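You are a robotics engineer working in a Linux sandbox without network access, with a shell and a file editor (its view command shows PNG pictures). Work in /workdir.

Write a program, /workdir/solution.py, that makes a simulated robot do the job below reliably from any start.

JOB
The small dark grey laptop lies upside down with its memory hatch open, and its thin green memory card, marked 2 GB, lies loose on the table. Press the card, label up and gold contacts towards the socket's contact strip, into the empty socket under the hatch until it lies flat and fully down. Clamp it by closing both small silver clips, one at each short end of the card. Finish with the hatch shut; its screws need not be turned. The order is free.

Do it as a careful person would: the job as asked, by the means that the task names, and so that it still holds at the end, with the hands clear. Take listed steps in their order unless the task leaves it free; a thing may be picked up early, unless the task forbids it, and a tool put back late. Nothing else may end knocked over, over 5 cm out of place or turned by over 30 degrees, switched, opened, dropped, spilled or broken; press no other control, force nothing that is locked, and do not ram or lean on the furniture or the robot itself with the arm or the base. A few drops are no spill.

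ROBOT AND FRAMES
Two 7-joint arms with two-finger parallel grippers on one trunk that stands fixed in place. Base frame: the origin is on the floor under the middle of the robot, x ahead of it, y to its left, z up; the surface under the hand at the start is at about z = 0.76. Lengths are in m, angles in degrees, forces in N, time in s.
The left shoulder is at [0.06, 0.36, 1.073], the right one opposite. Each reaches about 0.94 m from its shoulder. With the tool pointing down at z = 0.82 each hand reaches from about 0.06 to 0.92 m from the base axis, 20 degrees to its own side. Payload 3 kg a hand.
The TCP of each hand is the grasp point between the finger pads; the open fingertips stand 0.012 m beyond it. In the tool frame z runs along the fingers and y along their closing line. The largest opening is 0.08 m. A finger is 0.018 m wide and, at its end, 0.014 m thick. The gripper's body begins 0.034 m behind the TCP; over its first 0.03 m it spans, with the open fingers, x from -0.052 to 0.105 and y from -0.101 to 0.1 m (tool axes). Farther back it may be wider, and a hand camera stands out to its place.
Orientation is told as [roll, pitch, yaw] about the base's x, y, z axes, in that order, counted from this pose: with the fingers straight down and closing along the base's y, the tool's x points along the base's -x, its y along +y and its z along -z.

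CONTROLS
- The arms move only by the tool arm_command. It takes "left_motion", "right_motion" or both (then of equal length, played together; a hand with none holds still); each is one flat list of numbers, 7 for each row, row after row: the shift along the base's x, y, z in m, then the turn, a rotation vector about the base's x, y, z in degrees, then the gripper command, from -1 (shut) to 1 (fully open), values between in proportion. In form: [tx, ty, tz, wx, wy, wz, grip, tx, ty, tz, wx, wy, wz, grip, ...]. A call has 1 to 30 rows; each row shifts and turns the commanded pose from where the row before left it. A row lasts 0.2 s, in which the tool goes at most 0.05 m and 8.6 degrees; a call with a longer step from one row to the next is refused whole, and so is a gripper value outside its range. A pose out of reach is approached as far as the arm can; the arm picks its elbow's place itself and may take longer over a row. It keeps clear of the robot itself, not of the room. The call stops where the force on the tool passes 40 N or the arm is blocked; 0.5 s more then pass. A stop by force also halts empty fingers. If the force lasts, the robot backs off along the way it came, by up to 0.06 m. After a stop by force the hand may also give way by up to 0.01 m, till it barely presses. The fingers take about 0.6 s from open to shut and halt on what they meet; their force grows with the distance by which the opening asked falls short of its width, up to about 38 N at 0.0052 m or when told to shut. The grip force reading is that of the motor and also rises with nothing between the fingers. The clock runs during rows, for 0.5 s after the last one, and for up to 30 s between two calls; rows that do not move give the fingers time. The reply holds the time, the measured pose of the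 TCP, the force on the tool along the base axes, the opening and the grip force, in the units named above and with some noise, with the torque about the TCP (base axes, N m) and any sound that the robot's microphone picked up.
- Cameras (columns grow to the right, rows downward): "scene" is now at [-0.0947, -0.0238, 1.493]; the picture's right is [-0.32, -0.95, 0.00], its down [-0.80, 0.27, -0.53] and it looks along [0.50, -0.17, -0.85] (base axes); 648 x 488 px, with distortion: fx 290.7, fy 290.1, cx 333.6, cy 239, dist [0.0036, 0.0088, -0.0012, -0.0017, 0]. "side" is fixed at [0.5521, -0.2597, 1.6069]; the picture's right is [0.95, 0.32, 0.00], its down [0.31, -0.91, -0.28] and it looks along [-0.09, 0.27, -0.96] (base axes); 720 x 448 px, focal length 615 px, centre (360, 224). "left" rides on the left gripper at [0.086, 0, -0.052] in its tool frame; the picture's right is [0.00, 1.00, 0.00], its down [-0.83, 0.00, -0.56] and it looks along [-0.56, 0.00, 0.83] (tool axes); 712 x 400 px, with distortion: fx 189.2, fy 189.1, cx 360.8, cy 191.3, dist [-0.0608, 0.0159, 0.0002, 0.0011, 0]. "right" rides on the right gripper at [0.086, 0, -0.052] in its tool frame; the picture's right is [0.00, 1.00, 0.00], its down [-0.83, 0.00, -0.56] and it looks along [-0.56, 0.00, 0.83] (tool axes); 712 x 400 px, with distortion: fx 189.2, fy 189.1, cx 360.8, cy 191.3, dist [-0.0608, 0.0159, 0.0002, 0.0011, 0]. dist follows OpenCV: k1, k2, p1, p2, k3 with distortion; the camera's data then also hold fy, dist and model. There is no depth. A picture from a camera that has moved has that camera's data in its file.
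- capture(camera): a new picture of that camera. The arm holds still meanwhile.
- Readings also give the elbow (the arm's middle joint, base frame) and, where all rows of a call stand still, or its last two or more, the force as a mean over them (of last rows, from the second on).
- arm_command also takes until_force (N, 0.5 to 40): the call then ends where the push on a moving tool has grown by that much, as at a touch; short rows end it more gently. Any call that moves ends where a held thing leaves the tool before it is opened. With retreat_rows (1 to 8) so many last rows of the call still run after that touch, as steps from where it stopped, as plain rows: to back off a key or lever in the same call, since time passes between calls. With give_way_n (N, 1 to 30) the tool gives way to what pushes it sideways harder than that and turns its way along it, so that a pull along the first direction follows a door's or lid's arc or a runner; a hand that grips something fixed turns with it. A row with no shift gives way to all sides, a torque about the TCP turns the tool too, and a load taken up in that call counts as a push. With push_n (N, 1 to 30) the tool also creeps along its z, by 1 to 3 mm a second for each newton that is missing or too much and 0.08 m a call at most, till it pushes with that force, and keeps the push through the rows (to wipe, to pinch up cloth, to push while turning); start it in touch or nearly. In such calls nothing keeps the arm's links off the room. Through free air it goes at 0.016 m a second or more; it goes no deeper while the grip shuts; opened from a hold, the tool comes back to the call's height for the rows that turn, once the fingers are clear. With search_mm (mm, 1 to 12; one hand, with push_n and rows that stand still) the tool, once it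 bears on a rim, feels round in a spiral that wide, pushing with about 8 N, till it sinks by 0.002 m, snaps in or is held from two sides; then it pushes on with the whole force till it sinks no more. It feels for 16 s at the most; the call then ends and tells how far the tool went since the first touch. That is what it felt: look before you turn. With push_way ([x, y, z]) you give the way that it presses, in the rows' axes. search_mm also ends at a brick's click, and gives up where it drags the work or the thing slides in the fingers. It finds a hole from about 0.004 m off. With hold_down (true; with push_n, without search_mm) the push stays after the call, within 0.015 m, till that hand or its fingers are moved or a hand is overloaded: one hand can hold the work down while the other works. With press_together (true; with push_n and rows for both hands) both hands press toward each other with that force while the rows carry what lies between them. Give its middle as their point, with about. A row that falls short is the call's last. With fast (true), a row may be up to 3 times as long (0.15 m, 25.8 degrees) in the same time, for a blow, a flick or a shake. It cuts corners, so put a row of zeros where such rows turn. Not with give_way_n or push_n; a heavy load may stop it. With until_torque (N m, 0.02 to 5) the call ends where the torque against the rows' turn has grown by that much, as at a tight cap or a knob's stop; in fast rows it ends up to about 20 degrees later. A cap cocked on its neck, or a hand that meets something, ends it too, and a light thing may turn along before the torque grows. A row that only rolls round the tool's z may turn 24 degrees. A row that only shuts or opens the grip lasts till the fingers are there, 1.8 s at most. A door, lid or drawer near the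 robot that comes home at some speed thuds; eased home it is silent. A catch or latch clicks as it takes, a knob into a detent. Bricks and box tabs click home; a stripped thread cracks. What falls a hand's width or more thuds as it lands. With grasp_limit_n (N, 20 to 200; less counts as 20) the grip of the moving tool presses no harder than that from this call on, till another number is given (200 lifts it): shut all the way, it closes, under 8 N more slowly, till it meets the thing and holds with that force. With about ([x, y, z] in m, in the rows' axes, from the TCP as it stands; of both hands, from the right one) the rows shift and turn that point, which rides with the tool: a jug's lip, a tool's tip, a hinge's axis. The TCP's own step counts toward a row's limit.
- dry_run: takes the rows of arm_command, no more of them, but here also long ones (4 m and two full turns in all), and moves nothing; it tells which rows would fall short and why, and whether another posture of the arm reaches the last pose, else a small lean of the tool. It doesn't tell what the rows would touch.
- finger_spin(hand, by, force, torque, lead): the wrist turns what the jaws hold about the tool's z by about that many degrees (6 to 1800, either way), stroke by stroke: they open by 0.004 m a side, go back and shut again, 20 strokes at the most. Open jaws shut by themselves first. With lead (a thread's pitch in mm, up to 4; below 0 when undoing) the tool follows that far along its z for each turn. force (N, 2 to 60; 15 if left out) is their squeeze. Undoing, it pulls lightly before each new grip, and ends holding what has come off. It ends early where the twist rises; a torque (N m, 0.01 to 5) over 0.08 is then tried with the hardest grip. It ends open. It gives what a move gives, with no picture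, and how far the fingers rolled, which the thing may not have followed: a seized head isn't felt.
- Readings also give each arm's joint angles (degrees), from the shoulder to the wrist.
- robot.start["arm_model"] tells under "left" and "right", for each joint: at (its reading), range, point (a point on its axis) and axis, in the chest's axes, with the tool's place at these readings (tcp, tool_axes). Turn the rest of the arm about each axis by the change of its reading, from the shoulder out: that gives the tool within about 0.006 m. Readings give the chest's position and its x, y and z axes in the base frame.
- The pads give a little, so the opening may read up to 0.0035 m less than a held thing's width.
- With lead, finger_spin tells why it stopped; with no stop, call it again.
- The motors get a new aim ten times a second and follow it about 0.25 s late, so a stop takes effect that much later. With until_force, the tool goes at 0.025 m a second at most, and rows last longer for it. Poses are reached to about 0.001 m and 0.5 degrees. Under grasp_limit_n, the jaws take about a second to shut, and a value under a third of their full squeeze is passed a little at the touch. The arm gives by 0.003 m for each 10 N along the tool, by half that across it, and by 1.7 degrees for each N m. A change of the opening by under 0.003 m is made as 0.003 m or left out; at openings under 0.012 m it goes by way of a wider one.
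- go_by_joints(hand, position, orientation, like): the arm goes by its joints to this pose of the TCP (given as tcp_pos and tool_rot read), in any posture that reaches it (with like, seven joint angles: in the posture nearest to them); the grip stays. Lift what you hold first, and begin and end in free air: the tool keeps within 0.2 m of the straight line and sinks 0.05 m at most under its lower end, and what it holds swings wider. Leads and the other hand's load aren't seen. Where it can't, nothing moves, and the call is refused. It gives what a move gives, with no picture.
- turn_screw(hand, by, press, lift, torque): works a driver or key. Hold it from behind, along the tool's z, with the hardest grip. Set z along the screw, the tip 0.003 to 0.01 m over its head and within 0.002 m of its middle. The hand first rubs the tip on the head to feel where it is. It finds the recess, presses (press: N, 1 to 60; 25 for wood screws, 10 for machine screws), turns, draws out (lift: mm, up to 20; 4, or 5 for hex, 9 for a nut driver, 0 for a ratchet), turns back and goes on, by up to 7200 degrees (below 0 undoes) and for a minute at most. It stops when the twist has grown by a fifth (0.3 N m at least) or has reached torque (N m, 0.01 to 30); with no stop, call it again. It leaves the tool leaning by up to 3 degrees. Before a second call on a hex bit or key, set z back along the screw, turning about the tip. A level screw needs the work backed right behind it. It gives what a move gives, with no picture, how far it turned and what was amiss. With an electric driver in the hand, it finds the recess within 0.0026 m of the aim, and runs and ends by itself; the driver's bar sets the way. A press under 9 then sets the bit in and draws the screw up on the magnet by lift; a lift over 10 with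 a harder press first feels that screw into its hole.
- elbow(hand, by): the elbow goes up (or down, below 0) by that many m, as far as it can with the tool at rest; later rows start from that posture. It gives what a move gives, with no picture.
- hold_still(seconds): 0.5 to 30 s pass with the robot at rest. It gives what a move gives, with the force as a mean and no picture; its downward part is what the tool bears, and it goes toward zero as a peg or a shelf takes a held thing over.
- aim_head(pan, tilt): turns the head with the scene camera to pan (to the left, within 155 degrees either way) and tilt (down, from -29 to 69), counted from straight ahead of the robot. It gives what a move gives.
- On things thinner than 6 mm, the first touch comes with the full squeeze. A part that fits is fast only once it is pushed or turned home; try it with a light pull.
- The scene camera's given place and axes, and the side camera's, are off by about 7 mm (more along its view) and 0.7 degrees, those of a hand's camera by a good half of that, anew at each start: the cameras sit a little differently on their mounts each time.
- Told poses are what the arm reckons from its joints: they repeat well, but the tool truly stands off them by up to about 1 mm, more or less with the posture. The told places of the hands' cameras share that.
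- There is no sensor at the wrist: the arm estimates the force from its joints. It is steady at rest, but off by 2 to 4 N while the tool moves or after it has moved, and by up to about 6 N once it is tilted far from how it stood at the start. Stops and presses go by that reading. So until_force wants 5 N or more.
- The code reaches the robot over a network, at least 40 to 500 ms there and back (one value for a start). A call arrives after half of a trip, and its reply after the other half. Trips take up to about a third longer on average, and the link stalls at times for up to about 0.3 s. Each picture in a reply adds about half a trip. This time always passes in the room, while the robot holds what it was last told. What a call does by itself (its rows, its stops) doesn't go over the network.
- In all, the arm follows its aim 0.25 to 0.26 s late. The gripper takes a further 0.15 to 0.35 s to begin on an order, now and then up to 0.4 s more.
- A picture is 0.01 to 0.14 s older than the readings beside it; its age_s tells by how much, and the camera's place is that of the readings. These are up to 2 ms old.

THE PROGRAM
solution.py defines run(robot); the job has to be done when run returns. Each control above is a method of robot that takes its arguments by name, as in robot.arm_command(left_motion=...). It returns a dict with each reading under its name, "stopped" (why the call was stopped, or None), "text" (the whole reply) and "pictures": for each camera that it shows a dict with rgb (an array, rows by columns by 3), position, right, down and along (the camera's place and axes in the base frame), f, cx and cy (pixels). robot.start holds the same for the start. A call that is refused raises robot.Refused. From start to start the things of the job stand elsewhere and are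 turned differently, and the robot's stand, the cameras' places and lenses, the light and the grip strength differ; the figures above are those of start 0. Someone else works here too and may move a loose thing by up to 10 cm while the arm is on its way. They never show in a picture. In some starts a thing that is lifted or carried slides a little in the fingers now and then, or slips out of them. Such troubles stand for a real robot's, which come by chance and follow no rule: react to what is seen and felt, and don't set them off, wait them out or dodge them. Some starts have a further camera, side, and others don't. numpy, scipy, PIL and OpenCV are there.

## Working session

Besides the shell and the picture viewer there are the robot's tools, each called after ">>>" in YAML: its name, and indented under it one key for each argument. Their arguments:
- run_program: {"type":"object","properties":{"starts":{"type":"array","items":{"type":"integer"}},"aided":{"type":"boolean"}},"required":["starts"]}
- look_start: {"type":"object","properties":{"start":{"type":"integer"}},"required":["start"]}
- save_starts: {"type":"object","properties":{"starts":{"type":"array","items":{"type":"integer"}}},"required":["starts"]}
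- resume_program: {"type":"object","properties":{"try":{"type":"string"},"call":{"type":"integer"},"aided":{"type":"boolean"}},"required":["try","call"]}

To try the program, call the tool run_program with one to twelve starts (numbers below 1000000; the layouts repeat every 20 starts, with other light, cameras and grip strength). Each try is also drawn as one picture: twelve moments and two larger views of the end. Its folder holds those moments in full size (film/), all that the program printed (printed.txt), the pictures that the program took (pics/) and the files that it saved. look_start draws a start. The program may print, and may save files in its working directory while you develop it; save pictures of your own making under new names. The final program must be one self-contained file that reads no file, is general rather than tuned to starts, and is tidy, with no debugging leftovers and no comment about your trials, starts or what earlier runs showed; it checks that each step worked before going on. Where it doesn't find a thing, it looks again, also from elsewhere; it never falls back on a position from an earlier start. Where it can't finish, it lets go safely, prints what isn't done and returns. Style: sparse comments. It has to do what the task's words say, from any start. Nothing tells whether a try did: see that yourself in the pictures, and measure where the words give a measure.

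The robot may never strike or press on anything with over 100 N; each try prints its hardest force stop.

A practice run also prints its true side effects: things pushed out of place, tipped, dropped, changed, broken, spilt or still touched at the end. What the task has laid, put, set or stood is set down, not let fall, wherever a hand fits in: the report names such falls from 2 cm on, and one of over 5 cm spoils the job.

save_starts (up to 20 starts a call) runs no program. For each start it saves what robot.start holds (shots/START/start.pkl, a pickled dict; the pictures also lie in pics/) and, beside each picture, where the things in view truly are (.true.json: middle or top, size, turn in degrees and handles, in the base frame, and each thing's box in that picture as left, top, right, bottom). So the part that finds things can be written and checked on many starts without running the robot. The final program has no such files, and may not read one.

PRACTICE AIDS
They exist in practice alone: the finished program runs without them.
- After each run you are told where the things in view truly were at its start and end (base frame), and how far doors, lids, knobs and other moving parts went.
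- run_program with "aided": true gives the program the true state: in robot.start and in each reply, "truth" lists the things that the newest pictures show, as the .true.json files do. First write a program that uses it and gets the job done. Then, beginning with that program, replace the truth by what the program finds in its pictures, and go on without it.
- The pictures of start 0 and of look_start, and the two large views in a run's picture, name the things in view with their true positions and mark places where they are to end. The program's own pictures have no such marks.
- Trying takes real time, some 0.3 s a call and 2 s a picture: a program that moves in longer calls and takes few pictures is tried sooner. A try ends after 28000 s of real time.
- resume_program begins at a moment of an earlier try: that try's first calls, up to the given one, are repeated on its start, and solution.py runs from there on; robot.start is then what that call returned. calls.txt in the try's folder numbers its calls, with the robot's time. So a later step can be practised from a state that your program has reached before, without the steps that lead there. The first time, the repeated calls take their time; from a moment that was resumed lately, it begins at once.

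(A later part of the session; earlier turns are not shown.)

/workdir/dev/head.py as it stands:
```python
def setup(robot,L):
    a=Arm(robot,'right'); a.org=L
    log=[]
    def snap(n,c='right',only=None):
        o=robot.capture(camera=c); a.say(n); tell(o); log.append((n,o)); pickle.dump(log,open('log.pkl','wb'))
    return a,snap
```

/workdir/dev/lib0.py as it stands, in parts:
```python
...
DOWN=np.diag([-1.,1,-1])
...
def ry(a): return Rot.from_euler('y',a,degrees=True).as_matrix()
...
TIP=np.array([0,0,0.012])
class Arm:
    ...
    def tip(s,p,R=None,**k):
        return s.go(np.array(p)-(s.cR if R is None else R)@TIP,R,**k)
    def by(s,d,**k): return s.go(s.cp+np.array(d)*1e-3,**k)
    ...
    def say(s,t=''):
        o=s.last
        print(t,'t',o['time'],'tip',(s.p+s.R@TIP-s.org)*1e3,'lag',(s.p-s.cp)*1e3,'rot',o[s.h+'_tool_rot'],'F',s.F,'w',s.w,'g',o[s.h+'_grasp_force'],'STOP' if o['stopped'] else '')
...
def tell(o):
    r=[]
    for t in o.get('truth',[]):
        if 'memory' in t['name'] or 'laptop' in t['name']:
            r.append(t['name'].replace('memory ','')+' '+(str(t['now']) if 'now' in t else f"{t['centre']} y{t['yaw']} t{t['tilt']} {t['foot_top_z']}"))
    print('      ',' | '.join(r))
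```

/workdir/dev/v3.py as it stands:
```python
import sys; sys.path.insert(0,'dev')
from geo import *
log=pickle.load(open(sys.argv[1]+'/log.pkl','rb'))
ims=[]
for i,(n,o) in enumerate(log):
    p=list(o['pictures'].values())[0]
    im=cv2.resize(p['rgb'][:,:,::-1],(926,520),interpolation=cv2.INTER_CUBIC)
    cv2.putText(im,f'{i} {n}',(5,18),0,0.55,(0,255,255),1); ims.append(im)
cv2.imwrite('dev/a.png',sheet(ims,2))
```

View /workdir/dev/m_scene.png

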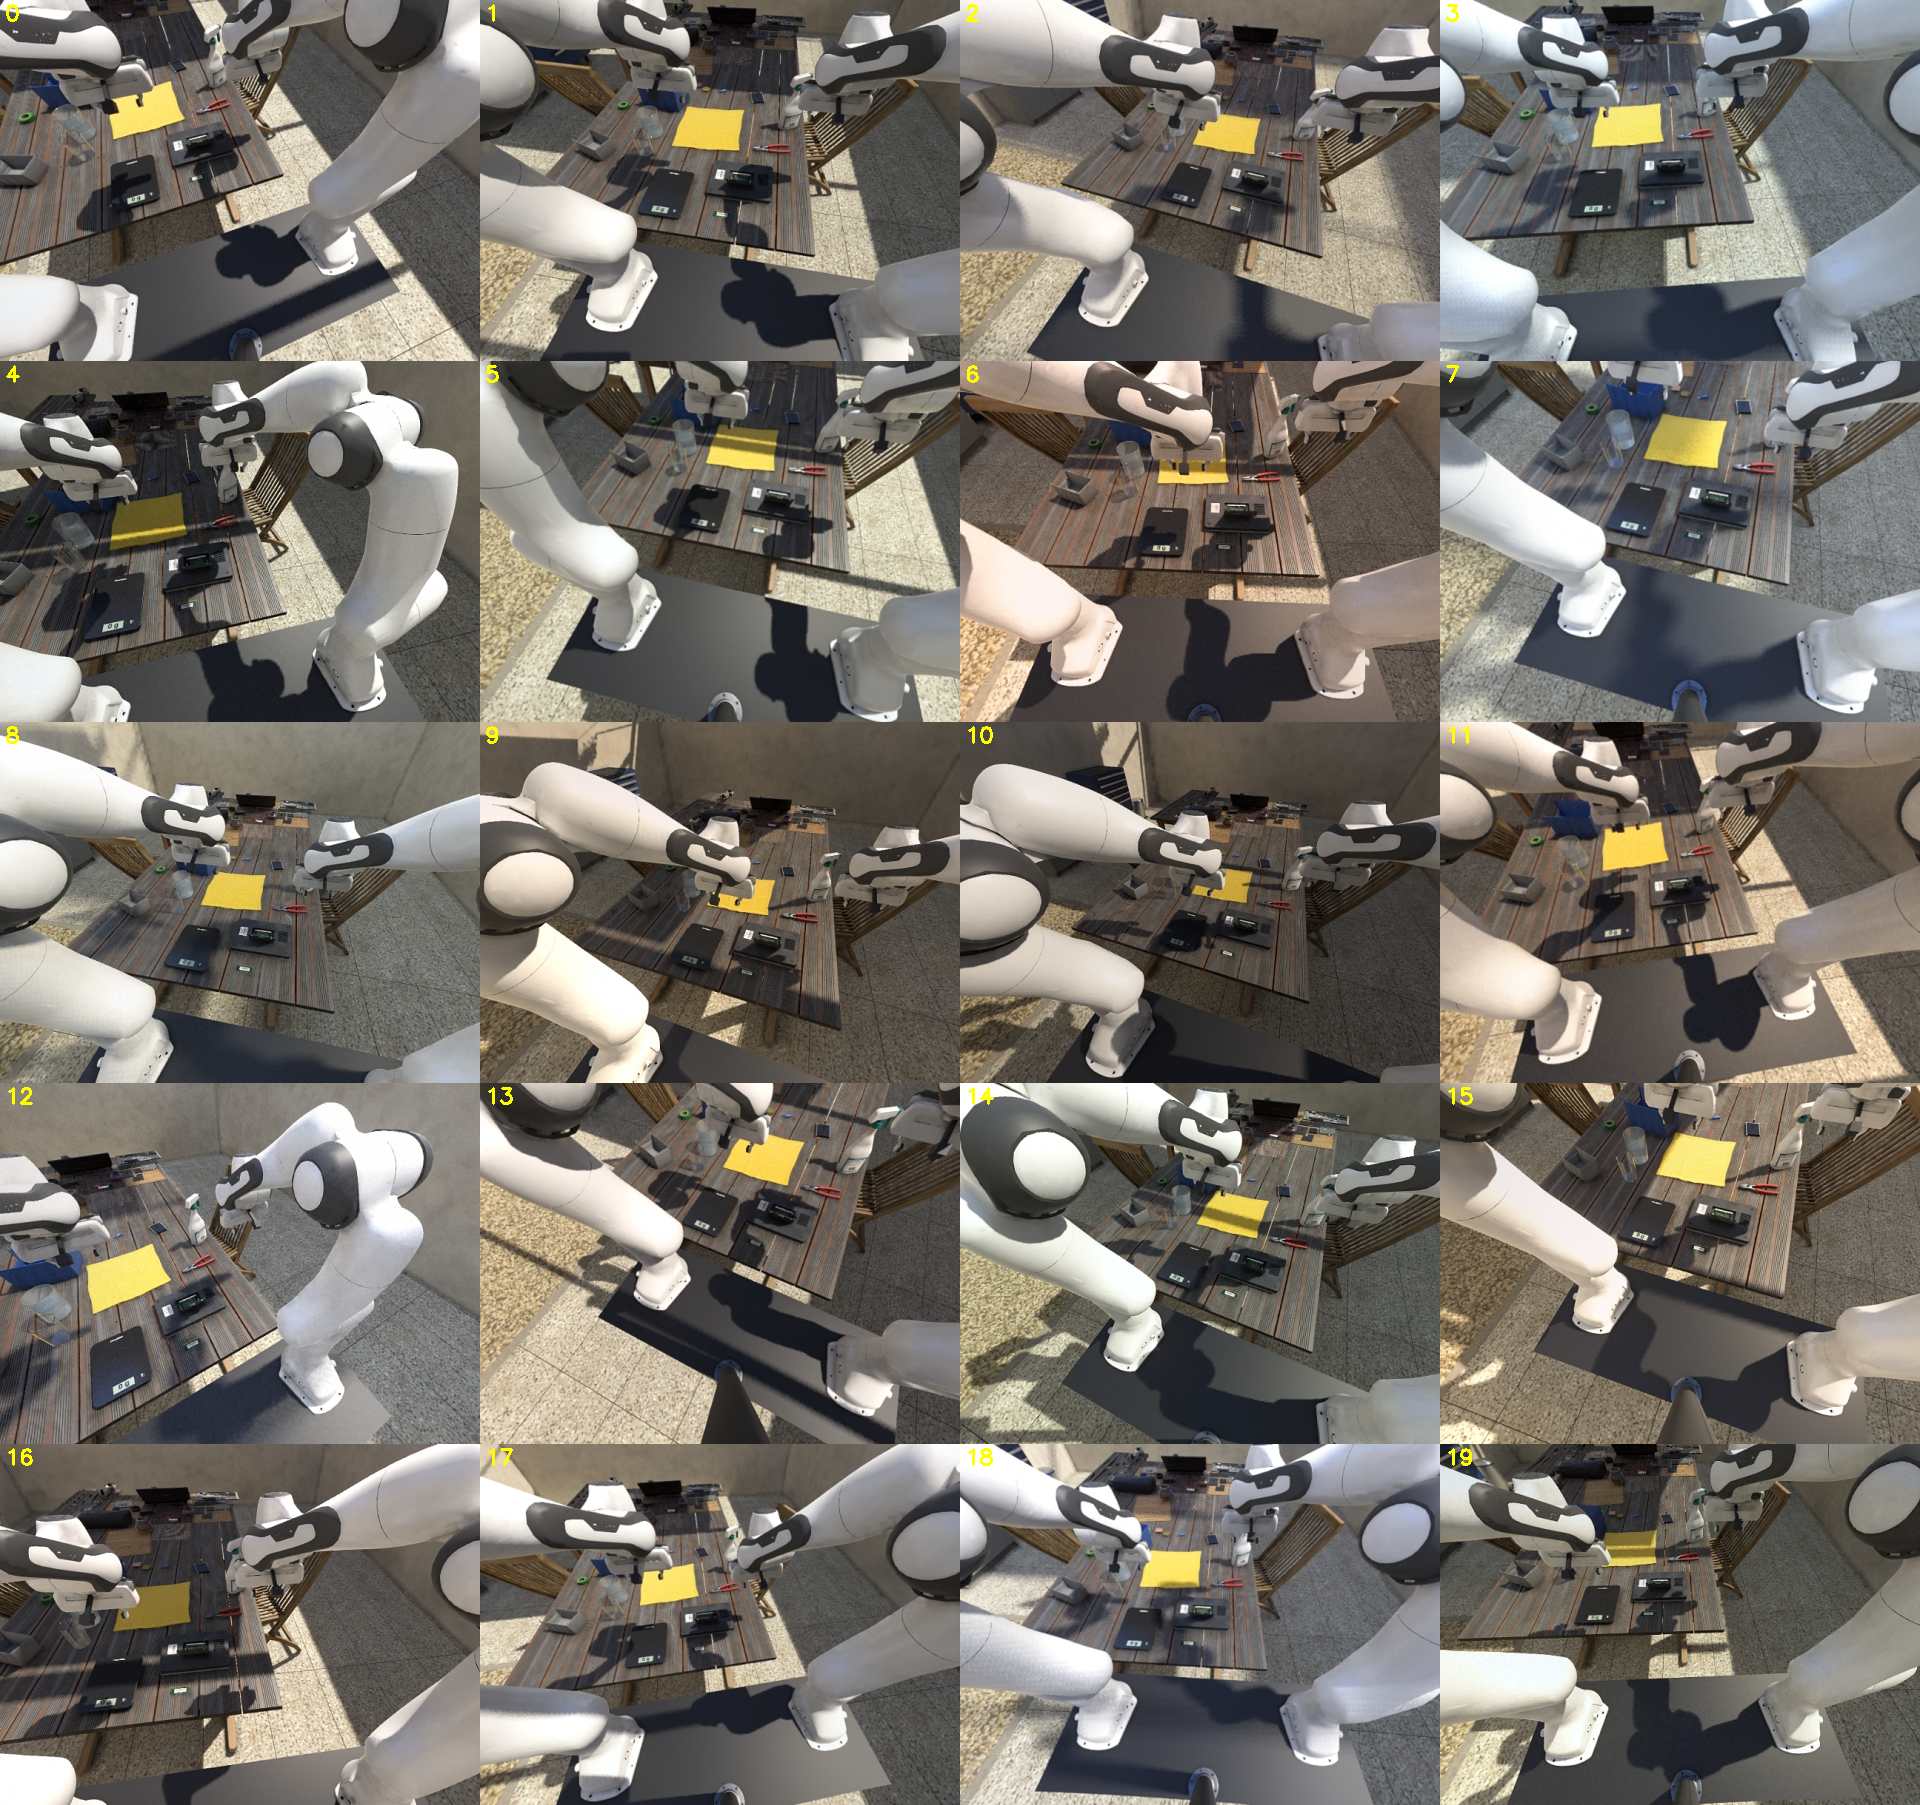

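```bash
cd /workdir && python3 dev/v3.py runs/009_start7; cat runs/009_start7/printed.txt | cut -c1-250; cat shots/7/pics/*right*.true.json | head -80; ls shots/7/pics
```

```text
above t 84.5 tip [-2.93 26.04 33.21] lag [ 0.09  0.   -0.79] rot [0.2, 15.1, 0.0] F [-2.4 -1.2  1.1] w 0.04 g 0.1 
       small laptop [0.47, 0.049, 0.773] y90.0 t0 [0.76, 0.786] | left clip 65.0 | right clip 65.0 | hatch 118.7 | module [0.48, 0.049, 0.782] y90.0 t0 [0.781, 0.784]
   >> stopped in row 17 (right hand): touch
touch t 88.7 tip [-2.83 25.87 28.51] lag [0. 0. 0.] rot [0.3, 15.1, -0.1] F [-2.  -1.   0.6] w 0.04 g 0.1 STOP
       small laptop [0.47, 0.049, 0.773] y90.0 t0 [0.76, 0.786] | left clip 65.0 | right clip 65.0 | hatch 118.7 | module [0.48, 0.049, 0.782] y90.0 t0 [0.781, 0.784]
push t 90.8 tip [-3.61 24.84 28.71] lag [-0.61 -0.1  -0.11] rot [-0.2, 15.0, 0.3] F [-1.9 -0.5 -1.2] w 0.04 g 0.0 
       small laptop [0.47, 0.049, 0.773] y90.0 t0 [0.76, 0.786] | left clip 65.0 | right clip 65.0 | hatch 118.8 | module [0.48, 0.049, 0.782] y90.0 t0 [0.781, 0.784]
push t 91.9 tip [-3.39 23.94 28.7 ] lag [-0.41  0.   -0.11] rot [-0.2, 14.9, 0.3] F [-1.7  0.2 -0.8] w 0.04 g 0.1 
       small laptop [0.47, 0.049, 0.773] y90.0 t0 [0.76, 0.786] | left clip 65.0 | right clip 65.0 | hatch 118.8 | module [0.48, 0.049, 0.782] y90.0 t0 [0.781, 0.784]
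push t 92.9 tip [-3.29 22.64 28.9 ] lag [-0.31 -0.3   0.09] rot [-0.2, 14.9, 0.3] F [-1.8  0.2 -0.6] w 0.04 g 0.0 
       small laptop [0.47, 0.049, 0.773] y90.0 t0 [0.76, 0.786] | left clip 65.0 | right clip 65.0 | hatch 118.8 | module [0.48, 0.049, 0.782] y90.0 t0 [0.781, 0.784]
push t 94.0 tip [-2.79 21.94 28.9 ] lag [0.19 0.   0.09] rot [-0.2, 14.9, 0.3] F [-2.   0.5 -1.3] w 0.04 g 0.0 
       small laptop [0.47, 0.049, 0.773] y90.0 t0 [0.76, 0.786] | left clip 65.0 | right clip 65.0 | hatch 118.8 | module [0.48, 0.049, 0.782] y90.0 t0 [0.781, 0.784]
push t 94.0 tip [-2.79 21.94 28.9 ] lag [0.19 0.   0.09] rot [-0.2, 14.9, 0.3] F [-2.   0.5 -1.3] w 0.04 g 0.0 
       small laptop [0.47, 0.049, 0.773] y90.0 t0 [0.76, 0.786] | left clip 65.0 | right clip 65.0 | hatch 118.8 | module [0.48, 0.049, 0.782] y90.0 t0 [0.781, 0.784]
push t 95.2 tip [-3.69 20.54 28.8 ] lag [-0.71 -0.4  -0.01] rot [-0.2, 14.9, 0.3] F [-0.3  0.2 -1.4] w 0.04 g 0.2 
       small laptop [0.47, 0.049, 0.773] y90.0 t0 [0.76, 0.786] | left clip 65.0 | right clip 65.0 | hatch 118.8 | module [0.48, 0.049, 0.782] y90.0 t0 [0.781, 0.784]
push t 96.3 tip [-3.29 19.54 29.  ] lag [-0.31 -0.4   0.19] rot [-0.2, 14.9, 0.3] F [-0.5  1.1 -1.3] w 0.04 g 0.7 
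       small laptop [0.47, 0.049, 0.773] y90.0 t0 [0.76, 0.786] | left clip 65.0 | right clip 65.0 | hatch 118.9 | module [0.48, 0.049, 0.782] y90.0 t0 [0.781, 0.784]
push t 97.3 tip [-3.19 18.84 29.2 ] lag [-0.21 -0.1   0.39] rot [-0.2, 14.9, 0.3] F [-0.7  1.4 -1.4] w 0.04 g 0.1 
       small laptop [0.47, 0.049, 0.773] y90.0 t0 [0.76, 0.786] | left clip 65.0 | right clip 55.3 | hatch 118.9 | module [0.48, 0.049, 0.782] y90.0 t0 [0.781, 0.784]
push t 98.3 tip [-2.69 17.84 29.1 ] lag [ 0.29 -0.1   0.29] rot [-0.2, 14.9, 0.3] F [-1.7  1.6 -1. ] w 0.04 g 0.3 
       small laptop [0.47, 0.049, 0.773] y90.0 t0 [0.76, 0.786] | left clip 65.0 | right clip 45.4 | hatch 118.9 | module [0.48, 0.049, 0.782] y90.0 t0 [0.781, 0.784]
push t 98.3 tip [-2.69 17.84 29.1 ] lag [ 0.29 -0.1   0.29] rot [-0.2, 14.9, 0.3] F [-1.7  1.6 -1. ] w 0.04 g 0.3 
       small laptop [0.47, 0.049, 0.773] y90.0 t0 [0.76, 0.786] | left clip 65.0 | right clip 45.3 | hatch 118.9 | module [0.48, 0.049, 0.782] y90.0 t0 [0.781, 0.784]
push t 99.6 tip [-3.39 16.74 29.5 ] lag [-0.41 -0.2   0.69] rot [-0.2, 14.9, 0.3] F [-1.2  1.3 -0.7] w 0.04 g 0.3 
       small laptop [0.47, 0.049, 0.773] y90.0 t0 [0.76, 0.786] | left clip 65.0 | right clip 36.5 | hatch 118.9 | module [0.48, 0.049, 0.782] y90.0 t0 [0.781, 0.784]
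push t 100.7 tip [-3.19 16.26 29.2 ] lag [-0.21  0.3   0.39] rot [-0.1, 14.9, 0.4] F [-1.9  1.6  0.6] w 0.04 g 0.6 
       small laptop [0.47, 0.049, 0.773] y90.0 t0 [0.76, 0.786] | left clip 65.0 | right clip 28.8 | hatch 119.0 | module [0.48, 0.049, 0.782] y90.0 t0 [0.781, 0.784]
push t 101.7 tip [-2.99 15.14 28.9 ] lag [-0.01  0.2   0.09] rot [-0.2, 14.9, 0.3] F [-2.3  1.4  0.1] w 0.04 g 0.1 
       small laptop [0.47, 0.049, 0.773] y90.0 t0 [0.76, 0.786] | left clip 65.0 | right clip 14.0 | hatch 119.0 | module [0.48, 0.049, 0.782] y90.0 t0 [0.781, 0.784]
push t 102.8 tip [-3.69 13.94 29.  ] lag [-0.71  0.    0.19] rot [-0.2, 14.9, 0.3] F [-1.7  1.7 -1.4] w 0.04 g 0.1 
       small laptop [0.47, 0.049, 0.773] y90.0 t0 [0.76, 0.786] | left clip 65.0 | right clip 11.5 | hatch 119.0 | module [0.48, 0.049, 0.782] y90.0 t0 [0.781, 0.784]
push t 102.8 tip [-3.69 13.94 29.  ] lag [-0.71  0.    0.19] rot [-0.2, 14.9, 0.3] F [-1.7  1.7 -1.4] w 0.04 g 0.1 
       small laptop [0.47, 0.049, 0.773] y90.0 t0 [0.76, 0.786] | left clip 65.0 | hatch 119.0 | module [0.48, 0.049, 0.782] y90.0 t0 [0.781, 0.784]
push t 104.0 tip [-3.49 12.74 29.3 ] lag [-0.51 -0.2   0.49] rot [-0.2, 14.9, 0.3] F [-1.6  2.3 -1.5] w 0.04 g 0.3 
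       small laptop [0.47, 0.049, 0.773] y90.0 t0 [0.76, 0.786] | left clip 65.0 | hatch 119.0 | module [0.48, 0.049, 0.782] y90.0 t0 [0.781, 0.784]
   >> heard: click
push t 105.1 tip [-3.49 11.74 28.8 ] lag [-0.51 -0.2  -0.01] rot [-0.2, 14.9, 0.3] F [-0.9  2.3 -1.4] w 0.04 g 0.0 
       small laptop [0.47, 0.049, 0.773] y90.0 t0 [0.76, 0.786] | left clip 65.0 | hatch 119.1 | module [0.48, 0.049, 0.782] y90.0 t0 [0.781, 0.784]
push t 106.1 tip [-3.19 10.94 28.8 ] lag [-0.21  0.   -0.01] rot [-0.2, 14.9, 0.3] F [-1.3  2.1 -1.7] w 0.04 g 0.1 
       small laptop [0.47, 0.049, 0.773] y90.0 t0 [0.76, 0.786] | left clip 65.0 | hatch 119.1 | module [0.48, 0.049, 0.782] y90.0 t0 [0.781, 0.784]
push t 107.1 tip [-2.99 10.04 28.8 ] lag [-0.01  0.1  -0.01] rot [-0.2, 14.9, 0.3] F [-2.1  1.2 -0.9] w 0.04 g 0.1 
       small laptop [0.47, 0.049, 0.773] y90.0 t0 [0.76, 0.786] | left clip 65.0 | hatch 119.1 | module [0.48, 0.049, 0.782] y90.0 t0 [0.781, 0.784]
push t 107.1 tip [-2.99 10.04 28.8 ] lag [-0.01  0.1  -0.01] rot [-0.2, 14.9, 0.3] F [-2.1  1.2 -0.9] w 0.04 g 0.1 
       small laptop [0.47, 0.049, 0.773] y90.0 t0 [0.76, 0.786] | left clip 65.0 | hatch 119.1 | module [0.48, 0.049, 0.782] y90.0 t0 [0.781, 0.784]
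push t 108.4 tip [-3.59  8.84 28.9 ] lag [-0.61 -0.1   0.09] rot [-0.2, 14.9, 0.3] F [-2.4  1.2 -0.2] w 0.04 g 0.0 
       small laptop [0.47, 0.049, 0.773] y90.0 t0 [0.76, 0.786] | left clip 65.0 | hatch 119.1 | module [0.48, 0.049, 0.782] y90.0 t0 [0.781, 0.784]
push t 109.4 tip [-3.49  7.74 28.8 ] lag [-0.51 -0.2  -0.01] rot [-0.2, 14.9, 0.3] F [-2.1  1.8  0.1] w 0.04 g 0.0 
       small laptop [0.47, 0.049, 0.773] y90.0 t0 [0.76, 0.786] | left clip 65.0 | hatch 119.1 | module [0.48, 0.049, 0.782] y90.0 t0 [0.781, 0.784]
up t 111.9 tip [-3.49  7.82 43.9 ] lag [-0.51 -0.1   0.09] rot [-0.3, 14.9, 0.3] F [-1.7 -0.4 -0.7] w 0.04 g 0.0 
       small laptop [0.47, 0.049, 0.773] y90.0 t0 [0.76, 0.786] | left clip 65.0 | right clip -0.0 | hatch 119.1 | module [0.48, 0.049, 0.782] y90.0 t0 [0.781, 0.784]
{"time_s": 0.0, "things": [{"name": "small laptop", "centre": [0.47, 0.05, 0.773], "size": [0.256, 0.178, 0.026], "yaw": 90.0, "tilt": 0, "foot_top_z": [0.76, 0.786], "box": [401, -7, 680, 159]}, {"name": "right memory clip", "centre": [0.472, 0.09, 0.782], "moves": "turns", "axis": [-1.0, 0.0, 0.0], "pivot": [0.472, 0.087, 0.78], "now": 65.0, "shut_open": [0.0, 65.0], "box": [530, 96, 539, 103]}, {"name": "memory hatch", "centre": [0.425, 0.05, 0.825], "handles": [[0.402, 0.05, 0.857]], "moves": "turns", "axis": [0.0, -1.0, 0.0], "pivot": [0.445, 0.05, 0.787], "now": 118.2, "shut_open": [0.0, 120.0], "box": [475, -3, 689, 76]}, {"name": "pliers", "centre": [0.697, -0.067, 0.768], "size": [0.173, 0.04, 0.016], "yaw": 100.0, "tilt": 1, "foot_top_z": [0.758, 0.777], "handles": [[0.697, -0.109, 0.767]], "box": [358, 204, 444, 230]}, {"name": "drinking glass", "centre": [0.58, 0.51, 0.815], "size": [0.072, 0.07, 0.11], "yaw": 90.0, "tilt": 0, "foot_top_z": [0.76, 0.87], "box": [717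, 120, 1196, 240]}, {"name": "kitchen scale", "centre": [0.37, 0.33, 0.769], "size": [0.17, 0.22, 0.018], "yaw": -90.0, "tilt": 0, "foot_top_z": [0.76, 0.778], "box": [645, -446, 1504, 105]}, {"name": "spray bottle", "centre": [0.88, -0.15, 0.895], "size": [0.111, 0.058, 0.27], "yaw": 120.0, "tilt": 0, "foot_top_z": [0.76, 1.03], "box": [338, 258, 384, 345]}, {"name": "water beaker", "centre": [0.71, 0.52, 0.825], "size": [0.094, 0.092, 0.13], "yaw": 90.0, "tilt": 0, "foot_top_z": [0.76, 0.89], "box": [639, 203, 1024, 329]}, {"name": "memory module", "centre": [0.31, 0.1, 0.762], "size": [0.068, 0.03, 0.004], "yaw": 90.0, "tilt": 0, "foot_top_z": [0.76, 0.764], "box": [584, -143, 710, -77]}, {"name": "microfibre cloth", "centre": [0.799, 0.251, 0.763], "corners": [[0.632, 0.402, 0.763], [0.653, 0.08, 0.765], [0.976, 0.094, 0.763], [0.955, 0.417, 0.764]], "top_z": 0.766, "own_corners": [[0.976, 0.094, 0.763], [0.955, 0.417, 0.764], [0.632, 0.402, 0.763], [0.653, 0.08, 0.765]], "lies_open": 1.0, "box": [457, 189, 645, 283]}, {"name": "kitchen scale tare button", "centre": [0.284, 0.275, 0.779], "handles": [[0.284, 0.275, 0.781]], "moves": "slides", "axis": [0.0, 0.0, -1.0], "now": -0.0, "shut_open": [0.0, 0.002]}]}000_left.json
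000_left.png
000_left.true.json
000_right.json
000_right.png
000_right.true.json
000_scene.json
000_scene.png
000_scene.true.json
000_side.json
000_side.png
000_side.true.json
```

```bash
cd /workdir && cat > dev/e10.py <<'EOF'
def run(robot):
    L=np.array([0.47,0.0495,0.76])
    a,snap=setup(robot,L)
    R=ry(14)@DOWN
    a.tip(L+[0.10,0,0.08],DOWN,grip=0)
    a.tip(L+[0.03,0,0.08],R)
    for s in (-1,1):
        a.tip(L+[-0.0055,s*0.024,0.033],R,tail=1)
        a.by([0,0,-10],step=0.0005,until_force=5); a.say('touch')
        z=(a.p+a.R@TIP)[2]-0.76
        a.tip(L+[-0.0055,s*0.024,z],R)
        a.by([0,-s*12.5,0],step=0.001,tail=2); a.say('swept'); tell(a.last)
        for i in range(5):
            a.by([0,0,-1],tail=3); a.say('press'); tell(a.last)
        a.by([0,0,13],step=0.003,tail=3); snap('up')
    a.tip(L+[0.03,0,0.10],R)
    a.tip(L+[0.10,0,0.08],DOWN)
    a.tip(L+[0.10,0,0.038],DOWN,tail=1); snap('top')
    a.tip(L+[0.10,0,0.15],DOWN,grip=0.05)
    a.tip(L+[-0.10,0,0.15],DOWN)
    a.tip(L+[-0.10,0,0.08],DOWN)
    P=L+[-0.025,0,0.027]
    for ang in range(125,-1,-8):
        t=np.radians(ang); r=0.060
        e=P+r*np.array([np.cos(t),0,np.sin(t)])+0.003*np.array([-np.sin(t),0,np.cos(t)])
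        if ang>90: e[0]=min(e[0],P[0]+0.08*np.cos(t)-0.003)
        a.tip(e-[0.009,0,0],DOWN,step=0.004)
    a.by([0,0,-12],step=0.0005,until_force=5); snap('touch')
    for i in range(9):
        a.by([0,0,-1],tail=3); a.say('press'); tell(a.last)
    a.by([0,0,40],step=0.01,tail=3); snap('up')
    a.tip(L+[0.07,0,0.08],DOWN); snap('end')
EOF
cat dev/lib0.py dev/head.py dev/e10.py > solution.py
```

```text
(no output)
```

>>> resume_program:
  try: "008_start7"
  call: 71
  aided: true

```text
start 7: the program ran to its end; ended at 170 s after 62 calls; force stops 0; side effects: none; picture: runs/011_start7/film.png
truly, at the start (base frame, m): small laptop middle [0.47, 0.05, 0.773], turned 90.0 degrees; right memory clip middle [0.472, 0.09, 0.782], turned to 65.0 degrees (shut 0.0, open 65.0); memory hatch middle [0.425, 0.05, 0.825], turned to 118.2 degrees (shut 0.0, open 120.0); pliers middle [0.697, -0.067, 0.768], turned 100.0 degrees; drinking glass middle [0.58, 0.51, 0.815], turned 90.0 degrees; kitchen scale middle [0.37, 0.33, 0.769], turned -90.0 degrees; spray bottle middle [0.88, -0.15, 0.895], turned 120.0 degrees; water beaker middle [0.71, 0.52, 0.825], turned 90.0 degrees; memory module middle [0.31, 0.1, 0.762], turned 90.0 degrees; microfibre cloth middle [0.799, 0.251, 0.763], its own corners [[0.976, 0.094, 0.763], [0.955, 0.417, 0.764], [0.632, 0.402, 0.763], [0.653, 0.08, 0.765]], 100% lying open; kitchen scale tare button middle [0.284, 0.275, 0.779], slid to -0.0 (shut 0.0, open 0.002)
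truly, at the end (base frame, m): small laptop middle [0.47, 0.049, 0.773], turned 90.0 degrees; memory hatch middle [0.488, 0.049, 0.788], turned to 1.1 degrees (shut 0.0, open 120.0); left hatch screw middle [0.517, 0.009, 0.791], turned to 0.0 degrees (shut 0.0, open 1440.0); right hatch screw middle [0.517, 0.089, 0.791], turned to 0.0 degrees (shut 0.0, open 1440.0); memory module middle [0.48, 0.049, 0.782], turned 90.0 degrees; pliers middle [0.697, -0.067, 0.768], turned 100.0 degrees; kitchen scale middle [0.37, 0.33, 0.769], turned -90.0 degrees; microfibre cloth middle [0.799, 0.251, 0.763], its own corners [[0.976, 0.094, 0.763], [0.955, 0.417, 0.764], [0.632, 0.402, 0.763], [0.653, 0.08, 0.765]], 100% lying open; drinking glass middle [0.58, 0.51, 0.815], turned 90.0 degrees; kitchen scale tare button middle [0.284, 0.275, 0.779], slid to -0.0 (shut 0.0, open 0.002); spray bottle middle [0.88, -0.15, 0.895], turned 120.0 degrees; water beaker middle [0.71, 0.52, 0.825], turned 90.0 degrees; parts bin middle [0.55, 0.73, 0.797], turned 160.0 degrees
truly, parts that move: right memory clip turns from 0 (shut) to 65 (open) degrees: 65 at the start, -0 to 65 on the way, -0 at the end; memory hatch turns from 0 (shut) to 120 (open) degrees: 118.2 at the start, 1.1 to 119.3 on the way, 1.1 at the end; kitchen scale tare button slides from 0 (shut) to 2 (open) mm: -0 at the start, -0 to -0 on the way, -0 at the end; left memory clip turns from 0 (shut) to 65 (open) degrees: 65 at the start, 0 to 65 on the way, -0 at the end; spray bottle trigger turns from 0 (shut) to 20 (open) degrees: -0 at the start, -0 to -0 on the way, -0 at the end; left hatch screw turns from 0 (shut) to 1440 (open) degrees: 0 at the start, 0 to 0 on the way, 0 at the end; right hatch screw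 turns from 0 (shut) to 1440 (open) degrees: 0 at the start, 0 to 0 on the way, 0 at the end
 0.786] | hatch 1.1 | module [0.48, 0.049, 0.782] y90.0 t0 [0.781, 0.784]
press t 156.2 tip [24.64 -0.4  29.7 ] lag [0.  0.3 1.9] rot [0.0, -0.2, -0.2] F [-4.1 -1.1  6.6] w 0.0428 g 0.1 
       small laptop [0.47, 0.049, 0.773] y90.0 t0 [0.76, 0.786] | hatch 1.1 | module [0.48, 0.049, 0.782] y90.0 t0 [0.781, 0.784]
press t 157.6 tip [24.64 -0.4  29.7 ] lag [0.  0.3 2.9] rot [0.0, -0.2, -0.2] F [-4.9 -1.9  8.7] w 0.0428 g 0.0 
       small laptop [0.47, 0.049, 0.773] y90.0 t0 [0.76, 0.786] | hatch 1.1 | module [0.48, 0.049, 0.782] y90.0 t0 [0.781, 0.784]
press t 159.0 tip [24.66 -0.4  29.7 ] lag [0.  0.3 3.9] rot [0.0, -0.3, -0.2] F [-5.7 -2.6 10.9] w 0.0428 g 0.1 
       small laptop [0.47, 0.049, 0.773] y90.0 t0 [0.76, 0.786] | hatch 1.1 | module [0.48, 0.049, 0.782] y90.0 t0 [0.781, 0.784]
press t 160.5 tip [24.66 -0.4  29.6 ] lag [0.  0.3 4.8] rot [0.0, -0.3, -0.2] F [-6.4 -3.3 13.3] w 0.0428 g 0.1 
       small laptop [0.47, 0.049, 0.773] y90.0 t0 [0.76, 0.786] | hatch 1.1 | module [0.48, 0.049, 0.782] y90.0 t0 [0.781, 0.784]
press t 161.9 tip [24.68 -0.4  29.6 ] lag [0.  0.3 5.8] rot [0.0, -0.4, -0.2] F [-7.3 -3.9 15.4] w 0.0428 g 0.0 
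       small laptop [0.47, 0.049, 0.773] y90.0 t0 [0.76, 0.786] | hatch 1.1 | module [0.48, 0.049, 0.782] y90.0 t0 [0.781, 0.784]
press t 163.4 tip [24.68 -0.4  29.6 ] lag [0.  0.3 6.8] rot [0.0, -0.4, -0.2] F [-8.2 -4.5 17.6] w 0.0428 g 0.0 
       small laptop [0.47, 0.049, 0.773] y90.0 t0 [0.76, 0.786] | hatch 1.1 | module [0.48, 0.049, 0.782] y90.0 t0 [0.781, 0.784]
press t 164.8 tip [24.68 -0.4  29.6 ] lag [0.  0.3 7.8] rot [0.0, -0.4, -0.2] F [-9.  -5.4 19.8] w 0.0428 g 0.1 
       small laptop [0.47, 0.049, 0.773] y90.0 t0 [0.76, 0.786] | hatch 1.1 | module [0.48, 0.049, 0.782] y90.0 t0 [0.781, 0.784]
press t 166.2 tip [24.7 -0.4 29.6] lag [0.  0.3 8.8] rot [0.0, -0.5, -0.2] F [-9.7 -5.9 21.9] w 0.0428 g 0.2 
       small laptop [0.47, 0.049, 0.773] y90.0 t0 [0.76, 0.786] | hatch 1.1 | module [0.48, 0.049, 0.782] y90.0 t0 [0.781, 0.784]
up t 168.5 tip [25.12 -0.8  60.1 ] lag [ 0.5 -0.1 -0.7] rot [0.0, -0.1, -0.2] F [-1.8 -1.2 -1.8] w 0.043 g 0.0 
       small laptop [0.47, 0.049, 0.773] y90.0 t0 [0.76, 0.786] | hatch 1.1 | module [0.48, 0.049, 0.782] y90.0 t0 [0.781, 0.784]
end t 169.7 tip [70.28 -0.52 79.5 ] lag [ 0.3 -0.5 -0.5] rot [-0.1, 0.1, -0.2] F [-3.1 -1.5  0.2] w 0.043 g 0.1 
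       small laptop [0.47, 0.049, 0.773] y90.0 t0 [0.76, 0.786] | hatch 1.1 | module [0.48, 0.049, 0.782] y90.0 t0 [0.781, 0.784]
```

```bash
cd /workdir && head -40 runs/011_start7/printed.txt | cut -c1-230; python3 dev/v3.py runs/011_start7
```

```text
   >> stopped in row 15 (right hand): touch
touch t 88.1 tip [ -5.16 -24.11  28.45] lag [0. 0. 0.] rot [-0.1, 13.8, -0.2] F [-1.5 -0.9  0.7] w 0.04 g 0.5 STOP
   >> heard: click
swept t 92.6 tip [ -5.98 -10.94  28.58] lag [-0.4   0.5   0.11] rot [0.4, 14.4, 0.5] F [-2.1  0.4 -1.9] w 0.04 g 0.1 
       small laptop [0.47, 0.049, 0.773] y90.0 t0 [0.76, 0.786] | left clip 0.0 | right clip 65.0 | hatch 118.8 | module [0.48, 0.049, 0.782] y90.0 t0 [0.781, 0.784]
press t 94.1 tip [ -5.88 -10.96  28.48] lag [-0.3   0.5   1.01] rot [0.3, 14.4, 0.4] F [-2.6  0.4  0.6] w 0.04 g 0.1 
       small laptop [0.47, 0.049, 0.773] y90.0 t0 [0.76, 0.786] | left clip -0.0 | right clip 65.0 | hatch 118.8 | module [0.48, 0.049, 0.782] y90.0 t0 [0.781, 0.784]
press t 95.5 tip [ -5.88 -10.88  28.48] lag [-0.3   0.6   2.01] rot [0.2, 14.4, 0.4] F [-3.5 -0.4  3.3] w 0.0402 g 0.8 
       small laptop [0.47, 0.049, 0.773] y90.0 t0 [0.76, 0.786] | left clip -0.0 | right clip 65.0 | hatch 118.9 | module [0.48, 0.049, 0.782] y90.0 t0 [0.781, 0.784]
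press t 96.9 tip [ -5.86 -10.79  28.37] lag [-0.3   0.7   2.91] rot [0.1, 14.3, 0.3] F [-4.2 -1.2  5.6] w 0.0404 g 1.2 
       small laptop [0.47, 0.049, 0.773] y90.0 t0 [0.76, 0.786] | left clip -0.0 | right clip 65.0 | hatch 118.9 | module [0.48, 0.049, 0.782] y90.0 t0 [0.781, 0.784]
press t 98.4 tip [ -5.86 -10.72  28.37] lag [-0.3   0.8   3.91] rot [0.0, 14.3, 0.3] F [-5.1 -1.9  8.2] w 0.0405 g 1.4 
       small laptop [0.47, 0.049, 0.773] y90.0 t0 [0.76, 0.786] | left clip -0.0 | right clip 65.0 | hatch 118.9 | module [0.48, 0.049, 0.782] y90.0 t0 [0.781, 0.784]
press t 99.8 tip [ -5.86 -10.63  28.27] lag [-0.3   0.9   4.81] rot [-0.1, 14.3, 0.2] F [-6.  -2.6 10.7] w 0.0406 g 1.6 
       small laptop [0.47, 0.049, 0.773] y90.0 t0 [0.76, 0.786] | left clip -0.0 | right clip 65.0 | hatch 119.0 | module [0.48, 0.049, 0.782] y90.0 t0 [0.781, 0.784]
up t 102.1 tip [ -5.98 -11.14  36.28] lag [-0.4   0.3  -0.19] rot [0.4, 14.4, 0.5] F [-2.8 -1.5 -2.3] w 0.04 g 0.1 
       small laptop [0.47, 0.049, 0.773] y90.0 t0 [0.76, 0.786] | left clip -0.0 | right clip 65.0 | hatch 119.0 | module [0.48, 0.049, 0.782] y90.0 t0 [0.781, 0.784]
   >> stopped in row 14 (right hand): touch
touch t 106.8 tip [-5.88 24.66 28.28] lag [0. 0. 0.] rot [0.4, 14.4, 0.5] F [-0.9 -0.3 -1.9] w 0.04 g 0.1 STOP
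   >> heard: click
swept t 111.2 tip [-5.86 10.4  28.25] lag [-0.4  -1.1  -0.02] rot [0.0, 13.8, -0.1] F [-2.3 -0.6  0. ] w 0.04 g 0.0 
       small laptop [0.47, 0.049, 0.773] y90.0 t0 [0.76, 0.786] | left clip -0.0 | right clip 0.3 | hatch 119.1 | module [0.48, 0.049, 0.782] y90.0 t0 [0.781, 0.784]
press t 112.7 tip [-5.76 10.53 28.25] lag [-0.3  -1.    0.98] rot [0.1, 13.8, -0.1] F [-2.4 -1.1  1.4] w 0.0399 g 0.0 
       small laptop [0.47, 0.049, 0.773] y90.0 t0 [0.76, 0.786] | left clip -0.0 | right clip 0.3 | hatch 119.1 | module [0.48, 0.049, 0.782] y90.0 t0 [0.781, 0.784]
press t 114.1 tip [-5.76 10.54 28.15] lag [-0.3  -1.    1.88] rot [0.2, 13.8, 0.0] F [-3.3 -1.9  4. ] w 0.0398 g 0.0 
       small laptop [0.47, 0.049, 0.773] y90.0 t0 [0.76, 0.786] | left clip -0.0 | right clip -0.0 | hatch 119.2 | module [0.48, 0.049, 0.782] y90.0 t0 [0.781, 0.784]
press t 115.6 tip [-5.76 10.66 28.05] lag [-0.3  -0.9   2.78] rot [0.3, 13.8, 0.0] F [-4.  -2.6  6.1] w 0.0396 g 0.1 
       small laptop [0.47, 0.049, 0.773] y90.0 t0 [0.76, 0.786] | left clip -0.0 | right clip -0.0 | hatch 119.2 | module [0.48, 0.049, 0.782] y90.0 t0 [0.781, 0.784]
press t 117.0 tip [-5.74 10.68 28.04] lag [-0.3  -0.9   3.78] rot [0.4, 13.7, 0.0] F [-5.  -3.4  8.6] w 0.0394 g 0.0 
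       small laptop [0.47, 0.049, 0.773] y90.0 t0 [0.76, 0.786] | left clip -0.0 | right clip -0.0 | hatch 119.2 | module [0.48, 0.049, 0.782] y90.0 t0 [0.781, 0.784]
press t 118.5 tip [-5.74 10.78 27.94] lag [-0.3  -0.8   4.68] rot [0.4, 13.7, 0.1] F [-5.8 -4.2 11. ] w 0.0391 g 0.0 
       small laptop [0.47, 0.049, 0.773] y90.0 t0 [0.76, 0.786] | left clip -0.0 | right clip -0.0 | hatch 119.3 | module [0.48, 0.049, 0.782] y90.0 t0 [0.781, 0.784]
up t 120.7 tip [-5.56 10.6  36.05] lag [-0.1  -0.9  -0.22] rot [0.0, 13.8, -0.1] F [-1.6 -0.9  0.1] w 0.04 g 0.0 
       small laptop [0.47, 0.049, 0.773] y90.0 t0 [0.76, 0.786] | left clip -0.0 | right clip -0.0 | hatch 119.3 | module [0.48, 0.049, 0.782] y90.0 t0 [0.781, 0.784]
top t 124.3 tip [99.52 -0.5  38.2 ] lag [-0.5 -0.5  0.2] rot [0.0, -0.1, -0.2] F [-2.3 -0.6 -0.3] w 0.04 g 0.1 
       small laptop [0.47, 0.049, 0.773] y90.0 t0 [0.76, 0.786] | left clip -0.0 | right clip -0.0 | hatch 119.3 | module [0.48, 0.049, 0.782] y90.0 t0 [0.781, 0.784]
   >> stopped in row 17 (right hand): touch
touch t 153.1 tip [24.62 -0.7  29.8 ] lag [0. 0. 0.] rot [0.0, -0.1, -0.2] F [-3.1 -0.2  2. ] w 0.043 g 0.1 STOP
       small laptop [0.47, 0.049, 0.773] y90.0 t0 [0.76, 0.786] | hatch 1.1 | module [0.48, 0.049, 0.782] y90.0 t0 [0.781, 0.784]
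press t 154.7 tip [24.62 -0.4  29.7 ] lag [0.  0.3 0.9] rot [0.0, -0.1, -0.2] F [-3.2 -0.2  4.2] w 0.0428 g 0.1 
```

View /workdir/dev/a.png

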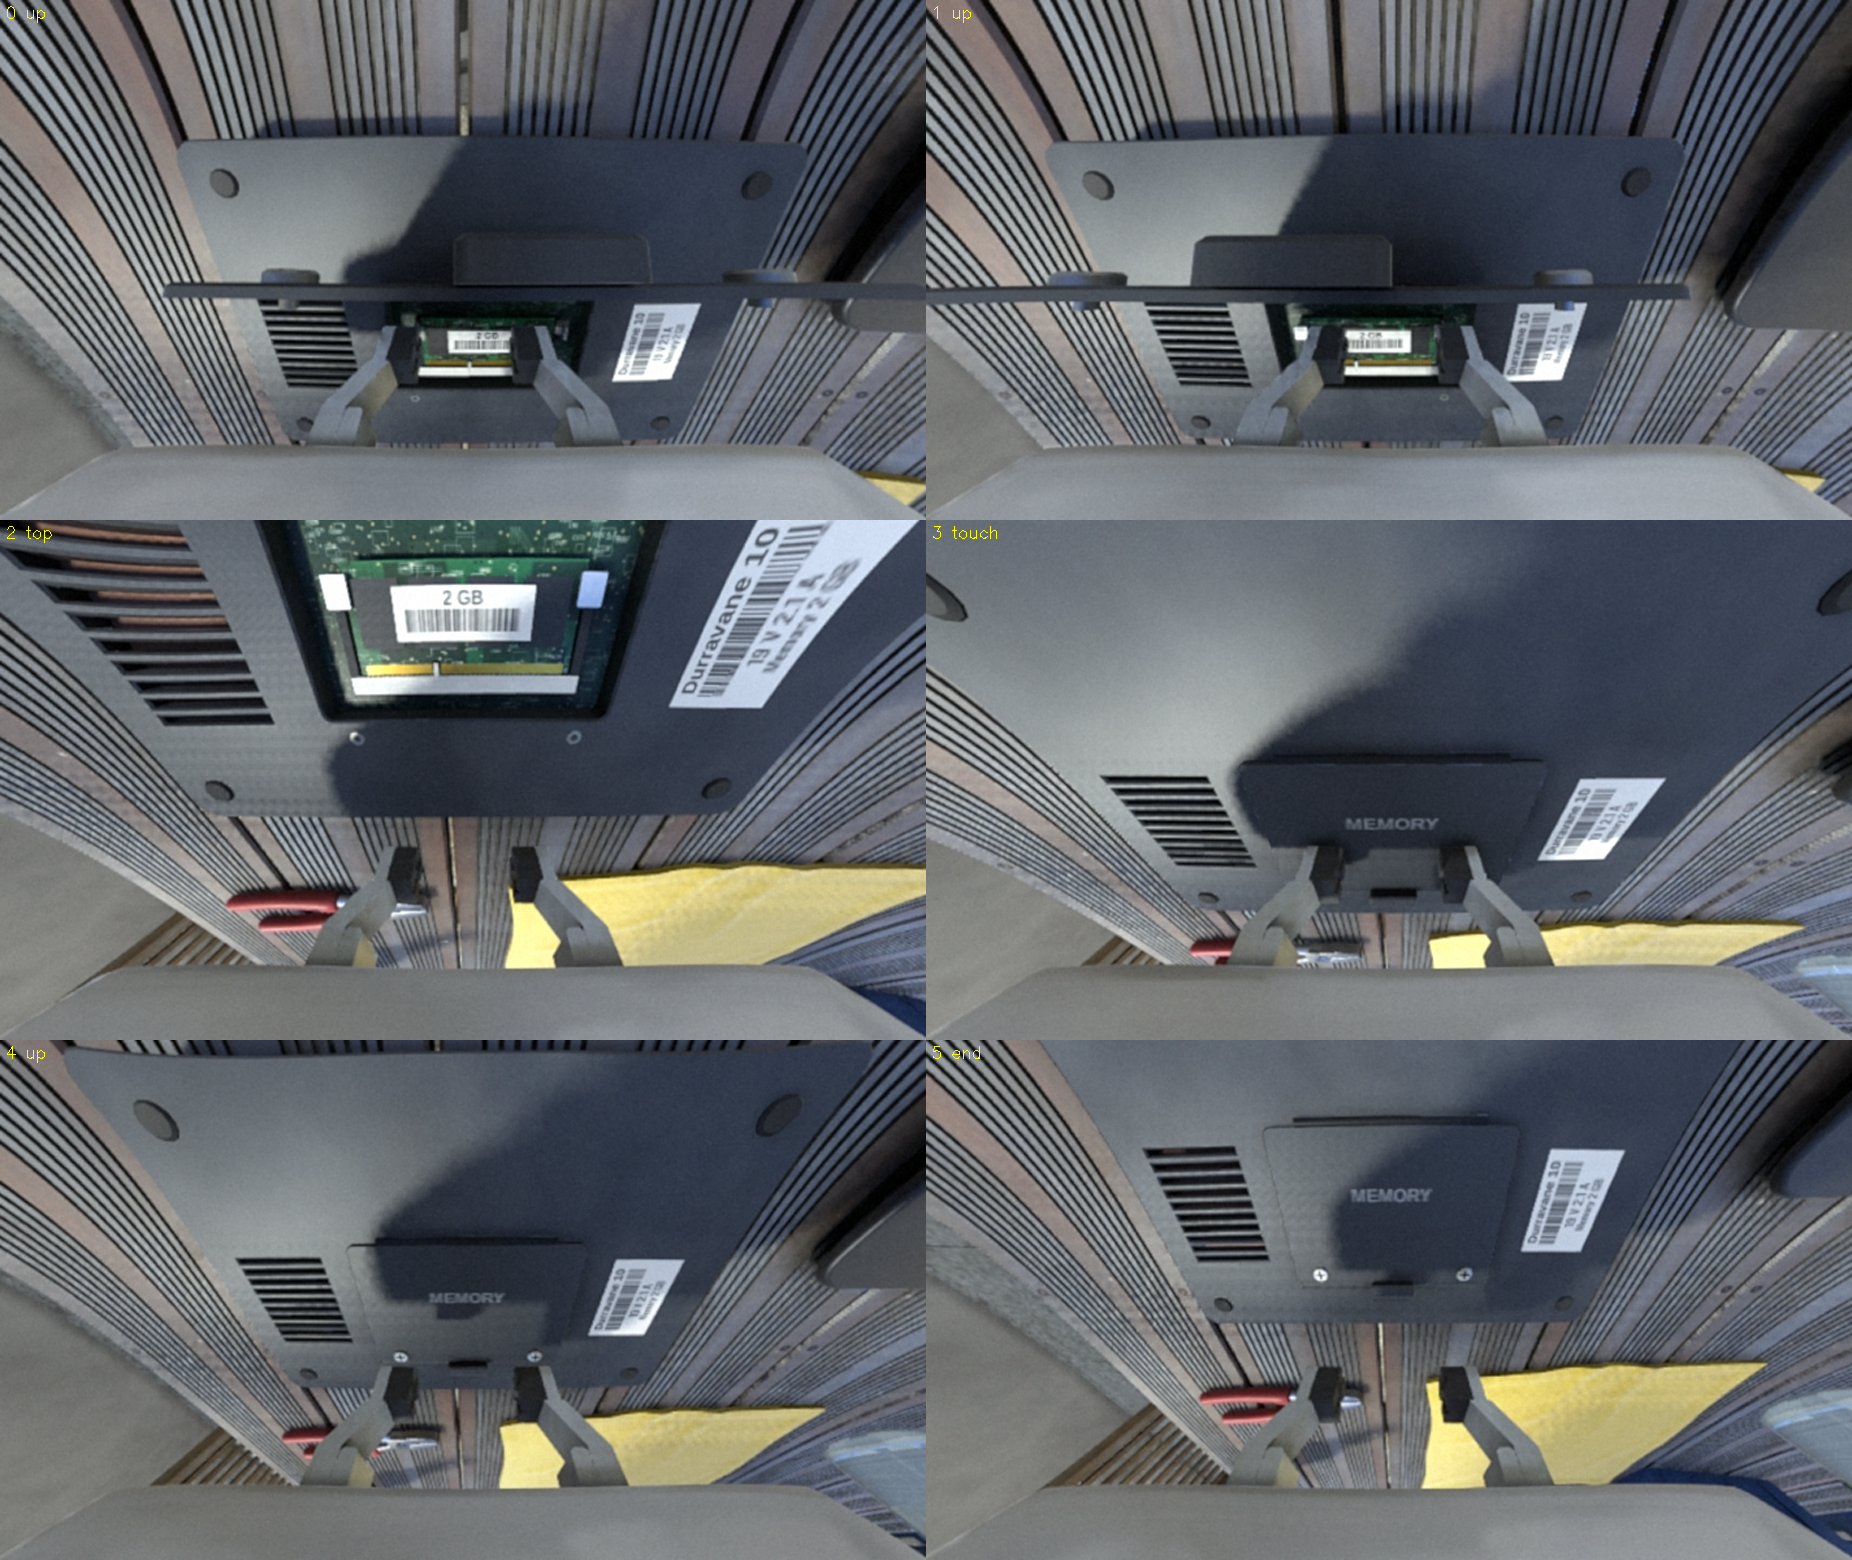

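```bash
cd /workdir && tail -3 runs/011_start7/calls.txt && cat > dev/e11.py <<'EOF'
def run(robot):
    L=np.array([0.47,0.0495,0.76])
    a,snap=setup(robot,L)
    a.tip(L+[0.043,0,0.036],DOWN,grip=-0.2,tail=1)
    a.by([0,0,-12],step=0.0005,until_force=5); snap('touch')
    for i in range(6):
        a.by([0,0,-2],tail=3); a.say('press'); tell(a.last)
    a.by([0,0,40],step=0.01,tail=3); snap('up')
    a.tip(L+[0.15,0,0.06],DOWN)
    a.tip(L+[0.19,0,0.01],ry(-10)@DOWN,tail=1); snap('side')
EOF
sed -i '/0.19,0,0.01/d;/0.15,0,0.06/d' dev/e11.py; cat dev/lib0.py dev/head.py dev/e11.py > solution.py
```

```text
131 168.6 s capture
132 169.7 s arm_command
133 169.9 s capture
```

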